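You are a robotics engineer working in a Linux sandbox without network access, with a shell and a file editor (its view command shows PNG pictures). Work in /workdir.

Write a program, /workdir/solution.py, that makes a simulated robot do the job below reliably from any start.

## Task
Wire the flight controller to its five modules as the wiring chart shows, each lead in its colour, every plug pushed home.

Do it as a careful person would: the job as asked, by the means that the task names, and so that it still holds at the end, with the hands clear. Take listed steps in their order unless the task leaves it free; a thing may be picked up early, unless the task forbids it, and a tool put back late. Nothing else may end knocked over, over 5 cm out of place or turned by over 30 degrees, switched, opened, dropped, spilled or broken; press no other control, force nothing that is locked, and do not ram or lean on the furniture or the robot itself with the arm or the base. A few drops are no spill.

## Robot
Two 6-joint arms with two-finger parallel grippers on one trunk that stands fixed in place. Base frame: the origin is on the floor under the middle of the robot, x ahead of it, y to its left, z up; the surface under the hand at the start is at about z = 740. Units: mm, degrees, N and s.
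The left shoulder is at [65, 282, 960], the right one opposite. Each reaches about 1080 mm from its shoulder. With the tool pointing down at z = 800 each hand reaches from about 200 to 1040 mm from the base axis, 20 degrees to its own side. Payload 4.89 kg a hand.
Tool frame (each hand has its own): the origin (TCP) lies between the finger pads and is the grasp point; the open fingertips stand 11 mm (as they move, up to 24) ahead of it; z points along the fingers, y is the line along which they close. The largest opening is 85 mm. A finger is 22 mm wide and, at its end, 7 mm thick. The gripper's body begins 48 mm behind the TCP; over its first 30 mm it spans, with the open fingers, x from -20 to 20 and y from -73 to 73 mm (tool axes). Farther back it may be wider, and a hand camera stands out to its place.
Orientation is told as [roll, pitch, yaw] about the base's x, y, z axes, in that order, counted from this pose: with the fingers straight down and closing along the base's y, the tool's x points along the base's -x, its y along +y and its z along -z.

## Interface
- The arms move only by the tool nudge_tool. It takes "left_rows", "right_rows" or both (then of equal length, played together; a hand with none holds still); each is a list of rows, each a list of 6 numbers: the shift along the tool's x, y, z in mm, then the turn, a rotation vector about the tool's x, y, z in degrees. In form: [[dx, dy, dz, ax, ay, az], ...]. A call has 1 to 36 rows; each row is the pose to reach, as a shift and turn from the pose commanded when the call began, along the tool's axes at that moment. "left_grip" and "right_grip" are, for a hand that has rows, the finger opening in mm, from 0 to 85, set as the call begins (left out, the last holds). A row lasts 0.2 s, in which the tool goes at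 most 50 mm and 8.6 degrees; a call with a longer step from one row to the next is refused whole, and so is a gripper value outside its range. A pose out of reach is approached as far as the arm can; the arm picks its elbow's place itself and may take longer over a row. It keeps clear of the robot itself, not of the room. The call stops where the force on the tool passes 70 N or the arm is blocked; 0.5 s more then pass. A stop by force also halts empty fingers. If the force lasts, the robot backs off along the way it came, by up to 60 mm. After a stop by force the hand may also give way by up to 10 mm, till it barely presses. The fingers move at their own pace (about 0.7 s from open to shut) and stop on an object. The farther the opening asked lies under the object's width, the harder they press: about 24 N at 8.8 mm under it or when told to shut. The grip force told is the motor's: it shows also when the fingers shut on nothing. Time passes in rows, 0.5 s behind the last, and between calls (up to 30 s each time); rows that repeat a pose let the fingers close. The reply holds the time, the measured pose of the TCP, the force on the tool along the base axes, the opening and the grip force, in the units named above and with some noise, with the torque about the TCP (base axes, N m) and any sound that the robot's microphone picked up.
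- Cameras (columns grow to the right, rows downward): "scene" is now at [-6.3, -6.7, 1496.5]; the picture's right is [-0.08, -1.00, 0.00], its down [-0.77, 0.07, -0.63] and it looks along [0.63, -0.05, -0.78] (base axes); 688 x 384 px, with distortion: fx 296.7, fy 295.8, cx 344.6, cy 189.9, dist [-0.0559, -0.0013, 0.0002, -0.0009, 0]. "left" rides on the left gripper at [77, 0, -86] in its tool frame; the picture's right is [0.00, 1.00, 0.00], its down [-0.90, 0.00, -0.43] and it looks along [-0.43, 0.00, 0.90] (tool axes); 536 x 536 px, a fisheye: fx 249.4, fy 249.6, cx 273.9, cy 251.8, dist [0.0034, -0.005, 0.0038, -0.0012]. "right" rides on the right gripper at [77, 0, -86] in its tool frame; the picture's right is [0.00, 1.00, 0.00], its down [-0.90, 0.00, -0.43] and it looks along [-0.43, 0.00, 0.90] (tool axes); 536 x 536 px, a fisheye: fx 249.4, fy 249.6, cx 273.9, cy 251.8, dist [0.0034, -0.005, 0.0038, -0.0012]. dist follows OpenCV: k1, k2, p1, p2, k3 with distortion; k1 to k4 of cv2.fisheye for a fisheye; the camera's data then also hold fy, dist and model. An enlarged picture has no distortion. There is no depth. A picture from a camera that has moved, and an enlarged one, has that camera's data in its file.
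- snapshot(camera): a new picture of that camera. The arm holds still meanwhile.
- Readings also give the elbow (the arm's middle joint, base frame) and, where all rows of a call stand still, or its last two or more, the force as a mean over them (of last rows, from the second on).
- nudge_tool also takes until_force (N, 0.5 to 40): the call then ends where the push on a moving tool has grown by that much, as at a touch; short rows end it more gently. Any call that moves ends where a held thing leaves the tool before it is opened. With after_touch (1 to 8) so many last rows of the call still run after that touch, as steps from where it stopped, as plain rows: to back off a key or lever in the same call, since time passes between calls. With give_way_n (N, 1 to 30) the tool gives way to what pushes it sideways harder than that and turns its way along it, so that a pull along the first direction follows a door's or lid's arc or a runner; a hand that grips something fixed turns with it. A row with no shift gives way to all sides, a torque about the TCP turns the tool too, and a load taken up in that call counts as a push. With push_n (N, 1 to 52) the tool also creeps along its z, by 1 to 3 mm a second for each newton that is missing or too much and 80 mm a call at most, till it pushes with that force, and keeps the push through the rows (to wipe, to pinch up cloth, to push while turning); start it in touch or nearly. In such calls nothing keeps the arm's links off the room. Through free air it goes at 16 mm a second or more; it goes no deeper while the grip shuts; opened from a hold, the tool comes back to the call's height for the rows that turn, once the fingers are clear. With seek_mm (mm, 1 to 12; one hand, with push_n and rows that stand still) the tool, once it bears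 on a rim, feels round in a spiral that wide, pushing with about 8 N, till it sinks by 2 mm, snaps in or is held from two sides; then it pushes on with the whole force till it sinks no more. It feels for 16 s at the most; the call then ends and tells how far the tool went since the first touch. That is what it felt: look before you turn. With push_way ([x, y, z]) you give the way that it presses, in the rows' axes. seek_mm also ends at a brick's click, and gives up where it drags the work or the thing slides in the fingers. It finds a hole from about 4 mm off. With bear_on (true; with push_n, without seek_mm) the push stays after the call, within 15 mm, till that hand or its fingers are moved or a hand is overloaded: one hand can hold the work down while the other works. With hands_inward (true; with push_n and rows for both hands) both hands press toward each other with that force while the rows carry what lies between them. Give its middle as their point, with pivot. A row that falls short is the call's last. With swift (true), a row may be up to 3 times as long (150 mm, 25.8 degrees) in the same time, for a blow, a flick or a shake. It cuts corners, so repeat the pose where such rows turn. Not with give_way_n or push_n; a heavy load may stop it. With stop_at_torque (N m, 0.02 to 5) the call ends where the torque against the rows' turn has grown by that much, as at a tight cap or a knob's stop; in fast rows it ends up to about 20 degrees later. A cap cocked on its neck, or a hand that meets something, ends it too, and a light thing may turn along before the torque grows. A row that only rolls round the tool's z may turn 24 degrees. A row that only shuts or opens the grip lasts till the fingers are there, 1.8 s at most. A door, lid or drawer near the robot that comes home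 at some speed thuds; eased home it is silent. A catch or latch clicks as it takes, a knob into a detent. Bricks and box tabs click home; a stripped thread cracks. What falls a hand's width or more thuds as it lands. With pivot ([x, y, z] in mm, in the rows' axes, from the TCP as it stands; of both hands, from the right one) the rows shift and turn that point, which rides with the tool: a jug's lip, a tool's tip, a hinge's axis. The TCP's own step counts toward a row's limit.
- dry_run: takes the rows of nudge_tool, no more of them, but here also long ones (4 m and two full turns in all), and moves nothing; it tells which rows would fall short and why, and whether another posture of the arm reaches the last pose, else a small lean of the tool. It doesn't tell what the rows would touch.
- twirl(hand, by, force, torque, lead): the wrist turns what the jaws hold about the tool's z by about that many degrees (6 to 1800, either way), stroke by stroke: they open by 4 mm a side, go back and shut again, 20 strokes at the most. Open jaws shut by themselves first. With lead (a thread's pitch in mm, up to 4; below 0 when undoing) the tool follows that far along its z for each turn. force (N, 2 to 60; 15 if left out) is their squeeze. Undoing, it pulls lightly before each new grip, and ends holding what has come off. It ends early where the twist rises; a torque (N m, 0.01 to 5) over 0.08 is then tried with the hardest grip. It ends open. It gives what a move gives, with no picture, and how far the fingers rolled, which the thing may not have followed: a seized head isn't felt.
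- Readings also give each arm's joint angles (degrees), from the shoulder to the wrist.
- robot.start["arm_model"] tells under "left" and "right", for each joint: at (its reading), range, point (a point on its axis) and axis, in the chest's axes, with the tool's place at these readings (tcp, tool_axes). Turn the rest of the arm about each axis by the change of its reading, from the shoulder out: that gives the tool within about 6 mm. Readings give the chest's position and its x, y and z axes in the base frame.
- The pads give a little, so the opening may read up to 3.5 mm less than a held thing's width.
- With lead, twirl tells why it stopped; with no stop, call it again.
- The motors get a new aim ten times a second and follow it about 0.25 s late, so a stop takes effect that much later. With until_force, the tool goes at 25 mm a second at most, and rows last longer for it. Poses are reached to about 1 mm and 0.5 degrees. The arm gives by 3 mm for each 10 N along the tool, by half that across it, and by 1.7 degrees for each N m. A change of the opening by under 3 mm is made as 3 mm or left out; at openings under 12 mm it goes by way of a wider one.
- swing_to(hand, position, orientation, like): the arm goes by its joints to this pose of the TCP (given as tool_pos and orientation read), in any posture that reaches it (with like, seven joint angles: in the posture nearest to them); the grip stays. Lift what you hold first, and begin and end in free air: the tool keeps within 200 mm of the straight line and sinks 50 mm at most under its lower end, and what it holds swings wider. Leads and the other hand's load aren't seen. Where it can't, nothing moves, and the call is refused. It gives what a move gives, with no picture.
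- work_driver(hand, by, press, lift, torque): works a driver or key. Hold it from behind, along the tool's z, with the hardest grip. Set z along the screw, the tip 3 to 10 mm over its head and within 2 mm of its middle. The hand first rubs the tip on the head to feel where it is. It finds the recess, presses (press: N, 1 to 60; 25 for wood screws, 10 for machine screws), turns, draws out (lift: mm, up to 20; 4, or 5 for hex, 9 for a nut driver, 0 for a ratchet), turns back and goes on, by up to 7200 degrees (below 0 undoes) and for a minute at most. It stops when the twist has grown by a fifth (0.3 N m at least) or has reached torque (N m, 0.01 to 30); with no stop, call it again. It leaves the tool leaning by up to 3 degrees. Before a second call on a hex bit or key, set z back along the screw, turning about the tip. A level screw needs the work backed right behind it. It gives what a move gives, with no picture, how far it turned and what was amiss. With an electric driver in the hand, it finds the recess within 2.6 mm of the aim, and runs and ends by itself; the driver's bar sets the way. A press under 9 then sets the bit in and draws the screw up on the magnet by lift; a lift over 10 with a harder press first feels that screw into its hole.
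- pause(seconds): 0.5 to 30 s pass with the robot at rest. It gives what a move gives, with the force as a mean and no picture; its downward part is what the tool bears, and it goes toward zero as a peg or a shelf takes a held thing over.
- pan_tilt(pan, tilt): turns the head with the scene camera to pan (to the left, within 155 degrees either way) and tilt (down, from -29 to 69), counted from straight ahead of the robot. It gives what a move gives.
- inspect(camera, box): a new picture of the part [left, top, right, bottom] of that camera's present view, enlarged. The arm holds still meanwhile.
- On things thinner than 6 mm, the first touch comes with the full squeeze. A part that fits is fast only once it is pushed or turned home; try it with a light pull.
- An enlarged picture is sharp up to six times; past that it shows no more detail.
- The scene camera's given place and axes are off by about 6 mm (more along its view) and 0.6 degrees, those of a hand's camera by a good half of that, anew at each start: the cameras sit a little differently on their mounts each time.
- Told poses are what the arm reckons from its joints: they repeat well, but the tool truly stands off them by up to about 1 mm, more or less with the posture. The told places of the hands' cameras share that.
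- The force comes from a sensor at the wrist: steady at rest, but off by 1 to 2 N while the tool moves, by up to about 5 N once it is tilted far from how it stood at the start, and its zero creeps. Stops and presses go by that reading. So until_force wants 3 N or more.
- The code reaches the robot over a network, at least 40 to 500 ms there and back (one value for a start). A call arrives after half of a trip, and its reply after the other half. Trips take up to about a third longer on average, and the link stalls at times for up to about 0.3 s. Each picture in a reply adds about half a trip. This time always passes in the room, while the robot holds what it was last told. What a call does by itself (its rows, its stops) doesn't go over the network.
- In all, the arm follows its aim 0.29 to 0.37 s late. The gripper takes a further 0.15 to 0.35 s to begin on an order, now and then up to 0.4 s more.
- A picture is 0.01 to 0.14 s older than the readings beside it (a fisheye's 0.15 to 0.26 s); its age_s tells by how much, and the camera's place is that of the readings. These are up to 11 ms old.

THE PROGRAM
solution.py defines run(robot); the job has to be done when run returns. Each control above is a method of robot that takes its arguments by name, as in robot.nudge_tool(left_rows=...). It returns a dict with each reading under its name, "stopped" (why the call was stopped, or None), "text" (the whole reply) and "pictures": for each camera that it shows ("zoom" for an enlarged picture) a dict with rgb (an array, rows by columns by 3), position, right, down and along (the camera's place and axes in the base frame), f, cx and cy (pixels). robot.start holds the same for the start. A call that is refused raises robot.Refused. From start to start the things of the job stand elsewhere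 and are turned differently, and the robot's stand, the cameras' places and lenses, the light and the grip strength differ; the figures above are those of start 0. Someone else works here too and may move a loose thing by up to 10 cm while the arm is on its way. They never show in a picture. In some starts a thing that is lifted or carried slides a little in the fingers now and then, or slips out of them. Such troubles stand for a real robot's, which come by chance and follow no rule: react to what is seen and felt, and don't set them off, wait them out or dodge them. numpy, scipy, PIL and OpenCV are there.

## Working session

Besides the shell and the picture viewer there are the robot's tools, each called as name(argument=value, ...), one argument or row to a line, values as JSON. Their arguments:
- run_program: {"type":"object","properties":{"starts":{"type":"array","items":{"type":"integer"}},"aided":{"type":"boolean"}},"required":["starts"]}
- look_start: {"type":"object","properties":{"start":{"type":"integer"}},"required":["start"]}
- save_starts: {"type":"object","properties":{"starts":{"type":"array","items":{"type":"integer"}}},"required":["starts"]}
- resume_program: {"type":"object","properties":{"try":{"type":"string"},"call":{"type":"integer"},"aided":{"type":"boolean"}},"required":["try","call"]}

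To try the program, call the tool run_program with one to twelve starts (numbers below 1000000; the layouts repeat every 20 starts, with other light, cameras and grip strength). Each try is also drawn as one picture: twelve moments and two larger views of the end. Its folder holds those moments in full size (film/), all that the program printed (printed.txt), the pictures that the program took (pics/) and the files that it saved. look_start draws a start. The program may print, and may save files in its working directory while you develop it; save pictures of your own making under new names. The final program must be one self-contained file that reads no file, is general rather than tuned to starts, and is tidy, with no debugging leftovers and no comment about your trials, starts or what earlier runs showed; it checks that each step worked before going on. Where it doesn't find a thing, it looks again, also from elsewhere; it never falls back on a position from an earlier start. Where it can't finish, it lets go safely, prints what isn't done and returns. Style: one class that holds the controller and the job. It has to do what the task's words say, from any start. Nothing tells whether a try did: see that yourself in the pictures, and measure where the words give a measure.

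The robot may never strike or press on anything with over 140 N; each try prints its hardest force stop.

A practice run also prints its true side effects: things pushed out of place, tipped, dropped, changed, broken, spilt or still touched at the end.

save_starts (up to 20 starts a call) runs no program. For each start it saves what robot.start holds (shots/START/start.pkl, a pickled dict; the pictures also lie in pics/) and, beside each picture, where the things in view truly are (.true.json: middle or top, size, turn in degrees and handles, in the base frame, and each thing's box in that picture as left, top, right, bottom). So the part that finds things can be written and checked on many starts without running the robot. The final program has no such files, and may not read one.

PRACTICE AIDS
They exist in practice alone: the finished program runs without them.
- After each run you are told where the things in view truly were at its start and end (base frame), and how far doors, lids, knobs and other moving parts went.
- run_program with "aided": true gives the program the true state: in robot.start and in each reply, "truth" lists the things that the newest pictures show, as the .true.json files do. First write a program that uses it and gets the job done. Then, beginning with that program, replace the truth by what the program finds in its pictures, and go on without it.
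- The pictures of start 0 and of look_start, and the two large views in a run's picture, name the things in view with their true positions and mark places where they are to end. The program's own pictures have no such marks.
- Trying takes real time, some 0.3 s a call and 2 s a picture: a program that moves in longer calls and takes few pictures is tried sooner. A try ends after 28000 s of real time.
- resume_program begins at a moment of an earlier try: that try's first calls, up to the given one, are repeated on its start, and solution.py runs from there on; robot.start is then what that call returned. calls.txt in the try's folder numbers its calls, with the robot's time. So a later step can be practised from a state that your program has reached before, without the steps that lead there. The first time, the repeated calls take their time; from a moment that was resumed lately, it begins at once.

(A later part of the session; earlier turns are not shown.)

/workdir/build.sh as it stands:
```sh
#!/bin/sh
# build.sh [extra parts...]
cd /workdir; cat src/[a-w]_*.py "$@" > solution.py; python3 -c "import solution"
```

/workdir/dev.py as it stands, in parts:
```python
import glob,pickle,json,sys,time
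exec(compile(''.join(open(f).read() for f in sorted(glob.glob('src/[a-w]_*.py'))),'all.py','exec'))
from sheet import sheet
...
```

```bash
cd /workdir && sed -n 960,1431p solution.py
```

```text
                plug.clutter_ahead = clutter(view, plug.tip - 14 * plug.axis, plug.axis, PLUG_WIDTH)
            for cord in cord_stretches(painted * on_table, grid):
                cord.middle = on_level(view, project(view, cord.middle), self.table + 2)
                if self.in_sight(view, cord.middle[None])[0]:
                    cord.clutter = clutter(view, cord.middle, cord.way, 4.0)
                    cords[colour].append(cord)
        return plugs, cords

    def times_tried(self, place):
        return sum(np.linalg.norm(place - other) < 12 for other in self.tried)

    def can_grasp(self, hand, pose, run_up=0.0):
        return all(min(self.clearance(finger_tips(low)).min() - 1, self.room(hand, low),
                       self.room(hand, raised(low, 150))) > 0
                   for low in (pose, shifted(pose, -run_up * heading(pose[5]))))

    def table_grasp(self, hand, plug, style):
        """The pose in which a hand takes a lying plug in one of the ways of TABLE_GRASPS."""
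        pitch, along = style
        place = np.r_[(plug.tip + along * plug.axis)[:2], self.table + 1.0]
        return pose_with(LOWEST_EDGE, place, [0.0, pitch, azimuth(plug.axis)])

    def plug_grasps(self, colour, pair):
        """The ways to take a lead by a plug, each with its cost: early in the order, on top and lying free is best."""
        open_sockets = [socket for socket in self.wanted[colour] if socket not in self.seated]
        for plug, hand, style in itertools.product(pair, SIDE, TABLE_GRASPS):
            tries = self.times_tried(plug.tip)
            crowded = plug.clutter > 0.15 or tries > 1
            pose, run_up = self.table_grasp(hand, plug, style), RUN_UP * crowded
            if crowded and (tries > 3 or style != SLIDING_GRASP):
                continue
            if self.can_grasp(hand, pose, run_up):
                cost = (20 * list(self.wanted).index(colour) + 30 * max(plug.covered, min(5 * plug.clutter, 1))
                        + 10 * plug.clutter + 40 * crowded * plug.clutter_ahead + 8 * tries
                        + 12 * TABLE_GRASPS.index(style) + np.linalg.norm((pose[:3] - self.arms[hand].base)[:2]) / 100)
                if len(open_sockets) == 1:
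                    cost -= self.way_in(hand, UPRIGHT_GRIP, open_sockets[0]).merit
                yield SimpleNamespace(colour=colour, hand=hand, plug=plug, style=style, run_up=run_up, cost=cost,
                                      far_end=pair[0].tip if plug is pair[-1] else pair[-1].tip)

    def cord_grasps(self, colour, cords, pair):
        """The ways to take a lead by its cord, each with its cost: near a plug and lying free is best."""
        for cord, hand, turn in itertools.product(cords, SIDE, (0, 180)):
            yaw = (azimuth(cord.way) + turn + 180) % 360 - 180
            pose = np.r_[cord.middle[:2], self.table + FINGER_LENGTH + 0.5, 0.0, 0.0, yaw]
            if not self.times_tried(cord.middle) and self.can_grasp(hand, pose):
                from_plug = min([np.linalg.norm(cord.middle - plug.tip) for plug in pair], default=0.0)
                cost = (100 * cord.clutter + from_plug / 20 - min(self.clearance(cord.middle), 60) / 5 + abs(yaw) / 90
                        + np.linalg.norm((pose[:3] - self.arms[hand].base)[:2]) / 100)
                yield SimpleNamespace(colour=colour, hand=hand, cord=cord, pose=pose, cost=cost)

    def fetch_lead(self, colours):
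        """Takes up the next lead by a plug that lies well; failing that, by its cord or by its seated plug."""
        plugs, cords = {colour: [] for colour in colours}, {colour: [] for colour in colours}
        for looks in SURVEYS:
            for look in looks:
                new_plugs, new_cords = self.survey(colours, *look)
                for colour in colours:
                    plugs[colour] = best_pair(plugs[colour] + new_plugs[colour])
                    cords[colour] += new_cords[colour]
            grasps = [grasp for colour in colours for grasp in self.plug_grasps(colour, plugs[colour])]
            if grasps:
                return self.pick_up(min(grasps, key=lambda grasp: grasp.cost))
        if self.ends_seated(colours[0]):
            return self.pull_out(self.reach_for(*self.ends_seated(colours[0])))
        grasps = [grasp for colour in colours for grasp in self.cord_grasps(colour, cords[colour], plugs[colour])]
        if grasps:
            return self.draw_out(min(grasps, key=lambda grasp: grasp.cost))
        self.lead = colours[0]
        self.setbacks[self.lead] += 3
        raise RuntimeError("it lies nowhere that a hand can take it")

    # ------------------------------------------------------------ taking a lead

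    def descend(self, hand, pose, run_up=0.0):
        """Lowers the open fingers to a pose on the table, or short of it to slide in, feeling for what is in the way."""
        landing = shifted(pose, -run_up * heading(pose[5]))
        self.glide({hand: raised(landing, 18)}, speed=120, grip=20)
        for goal in [raised(landing, 2), raised(pose, 2), pose] if run_up else [pose]:
            free = self.creep(hand, (goal - self.pose(hand))[:3], 20, guard=8)
            if not free and np.linalg.norm((goal - self.pose(hand))[:3]) > 3:
                raise RuntimeError("something is in the way of the fingers")

    def pick_up(self, grasp):
        """Takes a plug off the table."""
        hand, self.lead = grasp.hand, grasp.colour
        self.tried += 2 * [grasp.plug.tip]
        pose = self.table_grasp(hand, grasp.plug, grasp.style)
        self.glide({hand: [raised(pose, 220), raised(pose, 70)]}, grip=34)
        plug = self.locate(hand, grasp.plug, "lying")
        if plug is None:
            raise RuntimeError("the plug no longer lies where it was seen")
        pose = self.table_grasp(hand, plug, grasp.style)
        if not self.can_grasp(hand, pose, grasp.run_up):
            raise RuntimeError("there is no room for the fingers")
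        self.descend(hand, pose, grasp.run_up)
        self.close_on(hand, plug)
        self.tried.pop()
        self.loose_end = grasp.far_end
        self.glide({hand: raised(pose, 60)}, speed=100)
        self.measure_grip(hand)

    def draw_out(self, grasp):
        """Takes a lead by its cord and lays it out before the board, where its plugs lie free."""
        hand, self.lead = grasp.hand, grasp.colour
        self.tried.append(grasp.cord.middle)
        self.setbacks[self.lead] += 1
        self.glide({hand: [raised(grasp.pose, 220), raised(grasp.pose, 70)]}, grip=28)
        self.descend(hand, grasp.pose)
        self.set_fingers(hand, 0)
        if self.gap(hand) < 1:
            raise RuntimeError("the fingers did not close on the cord")
        self.glide({hand: raised(grasp.pose, 150)}, speed=80)
        angles = [0.0, 0.0, 90.0 * SIDE[hand]]
        self.glide({hand: [np.r_[place + 450 * UP, angles] for place in self.way_round(grasp.cord.middle)]}, speed=150)
        aside = self.front() + 150 * SIDE[hand] * heading(self.yaw + 90)
        self.glide({hand: [np.r_[self.front() + 150 * UP, angles], np.r_[aside + 35 * UP, angles]]}, speed=120)
        self.set_fingers(hand, 30)

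    def front(self):
        """Where a lead changes hands: on the table before the board."""
        return self.from_board([-160.0, 0.0, -SOCKET_HEIGHT])

    def way_round(self, place):
        """Points on the table that lead from a place round the board to the front."""
        x, y, _ = self.on_board(place)
        wide = np.sign(y) * np.clip(abs(y), 270, 380) if x > -90 else np.clip(y, -380, 380)
        return [*self.from_board([[x, y, -SOCKET_HEIGHT], [x, wide, -SOCKET_HEIGHT], [-160, wide, -SOCKET_HEIGHT]]),
                self.front()]

    def holding(self, hand, tip):
        """The pose in which this hand holds its plug aloft, about level and with its tip at a place."""
        return pose_with(self.held[hand].tip, tip, [0.0, HOLDING_PITCH, HOLDING_YAW * SIDE[hand]])

    def hanging(self, hand, foot):
        """The pose in which the lead hangs from this hand with its free tip at foot."""
        pose = self.holding(hand, foot)
        axis = axes_of(pose) @ self.held[hand].axis
        cord = CORD_BEND * unit(axis - UP) - (CORD_LENGTH - CORD_BEND) * UP
        return shifted(pose, PLUG_LENGTH * (UP - axis) - cord)

    def carry_to_front(self, hand):
        """Lifts the lead right above its loose end, so that it hardly swings, and takes it to the front."""
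        start, _, bend, front = self.way_round(self.loose_end)
        self.loose_end = front
        x, y, _ = self.on_board(start)
        on_board = -70 < x < 160 and abs(y) < 180
        height = (200 if on_board else 50) * UP
        for foot in [*np.linspace(start, bend, 11), front]:
            way = [self.way_up(hand), self.hanging(hand, foot - 25 * UP)]
            if self.room(hand, self.hanging(hand, foot + height)) > 0 and self.gets_there(hand, way):
                break
        self.glide({hand: way}, speed=200)
        self.glide({hand: self.hanging(hand, foot + height)}, speed=50)
        places = [front] if on_board else self.way_round(foot)[1:]
        self.glide({hand: [self.hanging(hand, place + height) for place in places]}, speed=150)

    def hanging_grasp(self, hand, plug):
        """The pose in which a hand takes a hanging plug, leaning with it."""
        yaw = TAKING_YAW * SIDE[hand]
        ahead, aside = np.degrees(np.arctan2((plug.axis @ turn_z(yaw))[:2], plug.axis[2]))
        angles = [UPRIGHT_PITCH + np.clip(ahead, -15, 15), -np.clip(aside, -28, 28), yaw]
        turn = Rotation.from_euler("yxz", angles, degrees=True)
        return pose_with(PAD_POINT, plug.tip + 30 * plug.axis, turn.as_euler("xyz", degrees=True))

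    def still_lead(self, holder, plug):
        """Touches the hanging plug on the table till it no longer swings; gives it, or None if it does not show."""
        hand, lifted = OTHER[holder], upright(np.r_[plug.tip[:2], self.table + 32])
        lowest = self.pose(holder)[2] - 120
        height = (self.locate(hand, plug, "swinging") or plug).tip[2]
        for _ in range(6):
            self.glide({holder: raised(self.pose(holder), max(self.table - 7 - height, lowest - self.pose(holder)[2]))},
                       speed=50)
            self.creep(holder, 14 * UP, 4)
            self.glide({holder: raised(self.pose(holder), 25)}, speed=30)
            first = self.locate(hand, lifted, "swinging") or self.locate(hand, lifted, "kinked")
            still = first and self.locate(hand, first, "hanging")
            if still and np.linalg.norm(still.tip - first.tip) < 3:
                break
            height = max((first or lifted).tip[2], lifted.tip[2]) + 1
        return still

    def take_free_end(self, holder):
        """Hangs the lead before the board, where the other hand takes its lower plug."""
        hand, plug = OTHER[holder], upright(self.front() + 40 * UP)
        self.carry_to_front(holder)
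        self.measure_grip(holder)
        self.glide({holder: self.hanging(holder, plug.tip), hand: drawn_back(self.hanging_grasp(hand, plug), 140)})
        self.set_fingers(hand, 70)
        plug = self.still_lead(holder, plug)
        if plug is None:
            self.give_up_grip(holder, "its other plug does not hang free")
        self.glide({hand: drawn_back(self.hanging_grasp(hand, plug), 45)}, speed=150, grip=50)
        plug = self.locate(hand, plug, "hanging")
        if plug is None:
            raise RuntimeError("the hanging plug has moved")
        self.glide({hand: self.hanging_grasp(hand, plug)}, speed=80)
        self.close_on(hand, plug)
        self.measure_grip(hand)

    def lay_down(self, hand):
        """Puts this hand's plug on the table before the board, with its cord drawn out behind it if that is loose."""
        def way_down(holder, x, y, pitch, yaw):
            pose = np.r_[self.from_board([x, y, 52 - SOCKET_HEIGHT]), 0.0, pitch, self.yaw + yaw * SIDE[holder]]
            return [self.way_up(holder), raised(pose, 170), pose]

        side, fixed = SIDE[hand], self.ends_seated(self.lead)
        if len(self.held) == 2:
            goals = {holder: way_down(holder, -160, 100 * SIDE[holder], -20.0, -80) for holder in self.held}
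        elif fixed:
            goals = {hand: way_down(hand, -130, SOCKETS[fixed[0], 1] / 2 - 60 * side, 45.0, 90)}
        else:
            self.carry_to_front(hand)
            self.glide({hand: self.hanging(hand, self.from_board([-160, 220 * side, -SOCKET_HEIGHT]))}, speed=120)
            goals = {hand: way_down(hand, -160, -170 * side, 45.0, 90)[1:]}
        self.glide(goals, speed=160)
        self.set_fingers(hand, 40)

    # ------------------------------------------------------------ plugging in

    def room_at(self, hand, grip, socket, yaw):
        """The room that a hand has when it pushes its plug home; far below 0 if the fingertips would get there first."""
        pose = carrying(grip, self.home(socket).tip, yaw)
        if finger_tips(pose)[:, 2].min() < self.origin[2] + 1:
            return -100.0
        return min(self.room(hand, pose, socket), self.room(hand, raised(pose, 190))) + 4

    def way_in(self, hand, grip, socket):
        """The best yaw for a hand at a socket, and its merit: ports from the front, modules from the hand's side."""
        port = socket < len(PORTS)
        ways = []
        for turn in np.arange(-60.0, 61.0, 10.0):
            yaw = self.yaw + turn - (0 if port else 60 * SIDE[hand])
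            room = self.room_at(hand, grip, socket, yaw)
            cords = self.room_from_cords(carrying(grip, self.home(socket).tip, yaw), socket)
            merit = (min(room, 9) + min(cords, 15) / 4 - abs(turn) / 10
                     + (0 if port else 2 * np.sign(SOCKETS[socket, 1] * SIDE[hand]))
                     - sum(6 for other, tried in self.awkward if other == socket and abs(tried - yaw) < 25))
            fits = room > 0 and (len(self.held) < 2 or yaw * SIDE[hand] < 15)  # it must not lean into the other hand
            ways.append(SimpleNamespace(hand=hand, socket=socket, yaw=yaw, fits=fits, merit=merit if fits else -99))
        return max(ways, key=lambda way: way.merit)

    def plug_in_next(self):
        """Shares the lead's open sockets out between the hands and plugs in the lower plug."""
        hands = sorted(self.held, key=lambda hand: self.pose(hand)[2])
        sockets = [socket for socket in self.wanted[self.lead] if socket not in self.seated]
        plans = [[self.way_in(hand, self.held[hand], socket) for hand, socket in zip(hands, order)]
                 for order in itertools.permutations(sockets)]
        plan = max(plans, key=lambda ways: sum(way.merit for way in ways))
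        for way in plan:
            if not way.fits:
                self.give_up_grip(way.hand, "a plug sits too askew in the fingers")
        self.plug_in(plan[0].hand, plan[0].socket, plan[0].yaw)

    def bring(self, hand, tips, yaw, speed):
        """Takes the held plug, upright, along these places; the other hand keeps the cord slack above it."""
        goals = {hand: [carrying(self.held[hand], tip, yaw) for tip in tips]}
        other = OTHER[hand]
        if other in self.held:
            above = [tip + [0, 30 * SIDE[other], np.interp(tip[2] - self.origin[2], [0, 150], [270, 200])]
                     for tip in tips]
            goals[other] = [self.holding(other, tip) for tip in above]
        self.glide(goals, speed=speed)

    def come_to(self, hand, socket, yaw):
        """Brings the held plug over a socket; where it did not go home before, it sweeps in low to shift a cord."""
        hole, tip, ahead = self.from_board(SOCKETS[socket]), self.held_plug(hand).tip, heading(yaw)
        entry, before = hole + 150 * UP - 40 * ahead, hole + 14 * UP - 30 * ahead
        lift = [np.r_[tip[:2], entry[2] + 60]] if tip[2] < entry[2] else []
        self.bring(hand, lift + [entry + 30 * UP, entry], yaw, 220)
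        lowest = carrying(self.held[hand], before - 11 * UP, yaw)
        if socket not in dict(self.awkward) or self.room(hand, lowest, socket) < -2:
            return self.bring(hand, [before, hole + 14 * UP], yaw, 110)
        self.bring(hand, [before], yaw, 110)
        self.measure_grip(hand)
        for tip in (before - 11 * UP, hole + 3 * UP + 7 * ahead):
            if not self.creep(hand, tip - self.held_plug(hand).tip, 20, guard=8):
                raise RuntimeError("something is in the way of the plug")

    def plug_in(self, hand, socket, yaw):
        """Aims the held plug at a socket by the camera, pushes it home and lets go."""
        hole = self.from_board(SOCKETS[socket])
        self.unchecked = {socket, *self.seated}
        self.come_to(hand, socket, yaw)
        for along, across in ((0, 0), (0, 0), (3, 0), (-3, 0), (0, 2.5), (0, -2.5)):
            if not self.measure_grip(hand):
                self.give_up_grip(hand, "the plug does not show in the fingers")
            if self.room_at(hand, self.held[hand], socket, yaw) <= 0:
                raise RuntimeError("the plug has turned in the fingers")
            aim = hole + along * heading(yaw) + across * heading(yaw + 90)
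            self.glide({hand: carrying(self.held[hand], aim + 4 * UP, yaw)}, speed=40)
            if self.push_home(hand):
                return self.let_go(hand, socket)
            self.glide({hand: carrying(self.held[hand], hole + 14 * UP, yaw)}, speed=40)
        self.awkward.append((socket, yaw))
        raise RuntimeError("the plug does not go in")

    def push_home(self, hand):
        """Feels whether the pin enters the hole, and then pushes step by step till the plug snaps in."""
        free = self.force(hand)[2]
        self.creep(hand, -9 * UP, 15)
        snapped = self.heard("snap")
        for _ in range(6):
            height, push = self.pose(hand)[2], self.force(hand)[2] - free
            if snapped or push > 21:
                break
            self.creep(hand, -3 * UP, 15)
            snapped = self.heard("snap")
            if height - self.pose(hand)[2] < 0.5 and push > 8:
                break
        self.creep(hand, max(self.force(hand)[2] - free - 4, 0) / 2.4 * UP, 15)
        return snapped

    def holds_fast(self, hand):
        """Tries the held plug with a light pull."""
        height = self.pose(hand)[2]
        self.creep(hand, (height + 2.5 - self.aim[hand][2]) * UP, 15)
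        fast = self.pose(hand)[2] < height + 1.3
        self.creep(hand, -2.5 * UP, 15)
        return fast

    def look_at_seated(self, camera, socket):
        """The plug in a socket, with how far it stands proud; None if it does not show.

        Its excess is above 0 where it is not home; three degrees of lean count as a millimetre of height.
        """
        plug = self.locate(camera, self.home(socket), "seated", self.seated[socket])
        if plug is None:
            return None
        plug.proud = plug.tip[2] - self.home(socket).tip[2]
        plug.excess = plug.proud + np.degrees(np.arccos(plug.axis[2])) / 3 - HOME_TOLERANCE
        return plug if plug.proud > -3.5 else None

    def let_go(self, hand, socket):
        """Opens the fingers a little, draws the hand out the way it came and sees whether the plug is home."""
        pose = self.pose(hand)
        back = -axes_of(pose)[:, 2]
        self.seated[socket] = self.lead
        self.set_fingers(hand, 22)
        self.creep(hand, 50 * back, 25, guard=5)
        plug = self.look_at_seated(hand, socket)
        if plug is None:
            self.doubted = self.doubted | {socket}
        elif plug.excess > 0:
            self.awkward.append((socket, pose[5]))
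            self.take_seated(hand, socket, pose)
            self.pull_out(hand)
            raise RuntimeError("the plug did not go right home")
        if not self.creep(hand, 100 * UP - 25 * heading(pose[5]), 25, guard=5):  # a cord has caught on the fingers
            self.doubted = set(self.seated)
            self.set_fingers(hand, 12)
            self.creep(hand, 60 * back, 15, guard=5)

    def reach_for(self, socket, proud=0.0):
        """Takes hold of the plug in a socket with the hand that gets at it best, and gives that hand."""
        self.lead = self.seated[socket]
        way = max((self.way_in(hand, UPRIGHT_GRIP, socket) for hand in SIDE), key=lambda way: way.merit)
        pose = carrying(UPRIGHT_GRIP, self.home(socket).tip + proud * UP, way.yaw)
        near = drawn_back(pose, 50)
        above = shifted(near, 100 * UP - 25 * heading(way.yaw))
        self.glide({way.hand: [raised(above, 120), above]}, grip=22)
        self.glide({way.hand: near}, speed=80)
        self.awkward.append((socket, way.yaw))
        self.take_seated(way.hand, socket, pose)
        self.awkward.pop()
        return way.hand

    def take_seated(self, hand, socket, pose):
        """Goes straight in to a pose at a seated plug and shuts the fingers on it."""
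        if not self.creep(hand, (pose - self.pose(hand))[:3], 25, guard=8):
            raise RuntimeError("something is in the way of the fingers")
        self.set_fingers(hand, 0)
        if self.gap(hand) > PLUG_WIDTH + 2.5:
            raise RuntimeError("the fingers have more than the plug between them")
        del self.seated[socket]
        if self.gap(hand) < 0.8 * PLUG_WIDTH:
            raise RuntimeError("a plug has left its socket")
        self.hold(hand, self.home(socket))

    def pull_out(self, hand):
        """Draws the held plug out of its socket."""
        doubted = self.doubted
        self.creep(hand, 30 * UP, 15)
        self.doubted = doubted
        self.measure_grip(hand)

    # ------------------------------------------------------------ the job

    def ends_seated(self, colour):
        return [socket for socket in self.wanted[colour] if socket in self.seated]

    def check_plug(self, socket):
        """Sees from up to three sides whether a plug is home; where that does not show, presses it and tries it."""
        hand = "left" if SOCKETS[socket, 1] > 0 else "right"
        seen = [self.look_at_seated("scene", socket)]
        for yaw in (0, -60 * SIDE[hand]):
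            settled = seen[-1] and seen[-1].colour > 0.6 and seen[-1].excess < 0
            if not settled and self.show(hand, SOCKETS[socket], -20, yaw, 300):
                seen.append(self.look_at_seated(hand, socket))
        seen = [plug for plug in seen if plug]
        if sum(plug.colour * plug.outline * np.clip(plug.excess, -1, 1) for plug in seen) >= 0:
            self.setbacks[self.seated[socket]] += 2
            self.unchecked = set(self.seated)
            self.park()
            hand = self.reach_for(socket, np.clip(min([plug.proud for plug in seen], default=0), 0, 6))
            self.push_home(hand)
            if not self.holds_fast(hand):
                self.pull_out(hand)
                raise RuntimeError("a plug was loose")
            self.let_go(hand, socket)
        self.unchecked.discard(socket)
        self.doubted.discard(socket)

    def step(self):
        """Does the next thing that the state of the job calls for; False when there is none."""
        self.park()
        to_do = [colour for colour in self.wanted
                 if len(self.ends_seated(colour)) < 2 and self.setbacks[colour] < PATIENCE]
        begun = [colour for colour in to_do if self.ends_seated(colour)]
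        to_check = [socket for socket, colour in self.seated.items() if self.setbacks[colour] < PATIENCE
                    and (socket in self.doubted or (socket in self.unchecked and not to_do))]
        if self.held and (self.spoiled or self.lead not in to_do):
            self.lay_down(next(iter(self.spoiled or self.held)))
        elif len(self.held) == 1 and not self.ends_seated(self.lead):
            self.take_free_end(*self.held)
        elif self.held:
            self.plug_in_next()
        elif begun:
            self.fetch_lead(begun[:1])
        elif to_check:
            self.check_plug(to_check[0])
        elif to_do:
            self.fetch_lead([self.lead] if self.lead in to_do and self.setbacks[self.lead] < 4 else to_do)
        else:
            return False
        return True

    def run(self):
        busy, in_a_row = True, 0
        while busy and self.setbacks[None] < 3 and max(self.setbacks.values()) < PATIENCE + 6:
            try:
                if not self.wanted:
                    self.set_up()
                busy, in_a_row = self.step(), 0
            except (RuntimeError, self.robot.Refused) as trouble:
                print(f"{self.lead or 'no'} lead in work: {trouble}")
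                self.setbacks[self.lead] += 1
                in_a_row += 1
                if in_a_row >= 3:
                    self.spoiled = set(self.held)
        self.finish()

    def finish(self):
        """Leaves the hands empty and clear, and tells what is done."""
        try:
            for hand in list(self.held):
                self.set_fingers(hand, 30)
            self.park()
        except (RuntimeError, self.robot.Refused) as trouble:
            print("The hands are not clear:", trouble)
        undone = [colour for colour in COLOURS if list(self.seated.values()).count(colour) < 2]
        unsure = sorted({self.seated[socket] for socket in self.unchecked & set(self.seated)} - set(undone))
        if undone:
            print("Not wired:", ", ".join(undone))
        if unsure:
            print("Plugged in, but not found to be home:", ", ".join(unsure))
        if not undone and not unsure:
            print("All five leads are plugged in and checked.")


def run(robot):
    Wiring(robot).run()
```

```bash
cd /workdir && python3 - <<'E'
import re,glob
p='src/p_job.py'; s=open(p).read()
s=s.replace('"""Lowers the open fingers to a pose on the table, or short of it to slide in, feeling for what is in the way."""','"""Lowers the open fingers to a pose on the table, or short of it to slide in, feeling for any obstacle."""')
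s=s.replace('"""The room that a hand has when it pushes its plug home; far below 0 if the fingertips would get there first."""','"""The room that a hand has as it pushes its plug home; far below 0 if its fingertips would land first."""')
open(p,'w').write(s)
for f in sorted(glob.glob('src/[a-w]_*.py')):
    t=open(f).read()
    print(f, repr(t[:40]), repr(t[-30:]))
E
cat src/x_dev.py src/y_dev.py
```

```text
src/a_head.py '"""Wires the flight controller to its fi' 'backs that one lead may have\n\n'
src/b_geo.py '\n# -------------------------------------' 's), in_picture(view, pixels)\n\n'
src/c_board.py '\n# -------------------------------------' 'eras, x[4:].reshape(-1, 6)))\n\n'
src/c_chart.py '\n\n# ------------------------------------' 'GE[None])[0]), TABLE_HEIGHT))\n'
src/d_arm.py '\n# -------------------------------------' 'is=-1).min(-1, initial=999.0)\n'
src/e_plug.py '\n# -------------------------------------' 'ays[0]))\n    return stretches\n'
src/m_ctl.py '\n\n# ------------------------------------' '      raise RuntimeError(why)\n'
src/n_setup.py '\n    # ---------------------------------' 'r("the chart cannot be read")\n'
src/o_find.py '\n    # ---------------------------------' 'ere that a hand can take it")\n'
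src/p_job.py '\n    # ---------------------------------' '      self.measure_grip(hand)\n'
src/q_run.py '\n    # ---------------------------------' 'are plugged in and checked.")\n'
src/w_main.py '\n\ndef run(robot):\n    Wiring(robot).run(' 'bot):\n    Wiring(robot).run()\n'

import pickle, time
np.set_printoptions(precision=1, suppress=True, linewidth=200)
LOG = open('log.txt', 'w')
def log(*a): print(*a, file=LOG, flush=True)
class Spy:
    def __init__(s, robot): s.r = robot; s.start = robot.start; s.Refused = robot.Refused; s.truth = []; s.t = 0; s.n = 0
    def __getattr__(s, name):
        def call(**k):
            r = getattr(s.r, name)(**k); s.n += 1
            if r.get('truth') is not None and r.get('pictures'): s.truth = r['truth']
            if name == 'nudge_tool':
                import inspect as I
                who = '<'.join(f.function for f in I.stack()[3:5])
                s.t = r['t']
                extra = [l for l in r['text'].split('\n') if l and not l.startswith(('t:', 'left_', 'right_', 'chest', 'head pan', 'left joints', 'right joints'))]
                for h in SIDE:
                    if h + '_rows' in k:
                        log('%6.1f' % r['t'], who, h[0], len(k[h + '_rows']), np.array(r[h + '_tool_pos']), np.array(r[h + '_orientation']), 'F', np.array(r[h + '_wrist_force']), 'gap', r[h + '_finger_gap'], [e[:60] for e in extra] or '')
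            return r
        return call
def record(view, **k):
    p = dict(view.picture); p['rgb'] = cv2.imencode('.png', p['rgb'])[1]
    with open('rec.pkl', 'ab') as f: pickle.dump(dict(picture=p, **k), f)

class Dev(Wiring):
    def look(self, camera, points):
        self.view = super().look(camera, points); return self.view
    def rec(self, **k):
        record(self.view, origin=self.origin, yaw=self.yaw, t=self.robot.t, **k)
    def locate(self, camera, guess, kind, colour=None):
        p = super().locate(camera, guess, kind, colour)
        self.rec(camera=camera, error=self.error[camera], guess=guess, kind=kind, colour=colour or self.lead, fit=p, pose=self.pose(camera) if camera in SIDE else None)
        log('   look', kind, camera, colour or self.lead, p and ('col %.2f out %.2f' % (p.colour, p.outline), 'off', p.tip - guess.tip, 'turn %.1f' % np.degrees(np.arccos(min(1, p.axis @ guess.axis)))))
        return p
    def look_at_seated(self, camera, socket):
        p = super().look_at_seated(camera, socket); log('   off_home', socket, p and round(p.excess + HOME_TOLERANCE, 2)); return p
    def survey(self, colours, camera, *a):
        P, C = super().survey(colours, camera, *a)
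        self.rec(camera=camera, error=self.error[camera], kind='survey', plugs=P, args=a)
        log('   survey', camera, a[:2], [(c, self.on_board(p.tip)[:2].round(), round(azimuth(p.axis)), 'c' * p.covered, round(p.clutter, 2)) for c in P for p in P[c]])
        return P, C
    def step(self):
        log('STEP', self.robot.n, self.lead, list(self.held), sorted(self.seated))
        d = {k: v for k, v in self.__dict__.items() if k not in ('robot', 'view')}
        d['wide'] = {c: dict(p, rgb=p['rgb'].shape) for c, p in d['wide'].items()}; d['reading'] = {k: v for k, v in d['reading'].items() if k not in ('pictures', 'truth')}
        with open('states.pkl', 'ab') as f: pickle.dump((self.robot.n, d), f)
        try: return super().step()
        except (RuntimeError, self.robot.Refused) as e:
            log('!!!', repr(e))
            try:
                self.look('scene', self.from_board(corners(np.array([0, 0, 150]), [250, 400, 190])))
                self.rec(camera='scene', error=self.error['scene'], kind='trouble', what=str(e))
            finally: raise
    def finish(self):
        super().finish()
        self.look('scene', self.from_board(corners(np.array([30, 0, 50]), [120, 250, 90])))
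        self.rec(kind='final', camera='scene', error=self.error['scene']); print(round(self.robot.t))
STATE = None; CLASS = Dev
def run(robot):
    if STATE is None: return CLASS(Spy(robot)).run()
    import base64, zlib
    w = CLASS.__new__(CLASS); w.robot = Spy(robot); w.robot.n, d = pickle.loads(zlib.decompress(base64.b64decode(STATE))); w.__dict__.update(d)
    for p in w.wide.values(): p['rgb'] = np.zeros(p['rgb'], np.uint8)
    w.run()
```

```bash
cd /workdir && python3 - <<'E'
import glob
for f in sorted(glob.glob('src/[a-w]_*.py')):
    t=open(f).read().strip('\n')+'\n'
    if f.endswith('a_head.py'): pass
    elif t.startswith('    '): t='\n'+t
    else: t='\n\n'+t
    open(f,'w').write(t)
E
./build.sh && awk 'length>120{print FILENAME": "FNR": "length}' solution.py; python3 -m pyflakes solution.py 2>/dev/null; grep -c '' solution.py; cp solution.py /tmp/clean_022.py; ./build.sh src/x_dev.py src/y_dev.py
```

```text
1432
```

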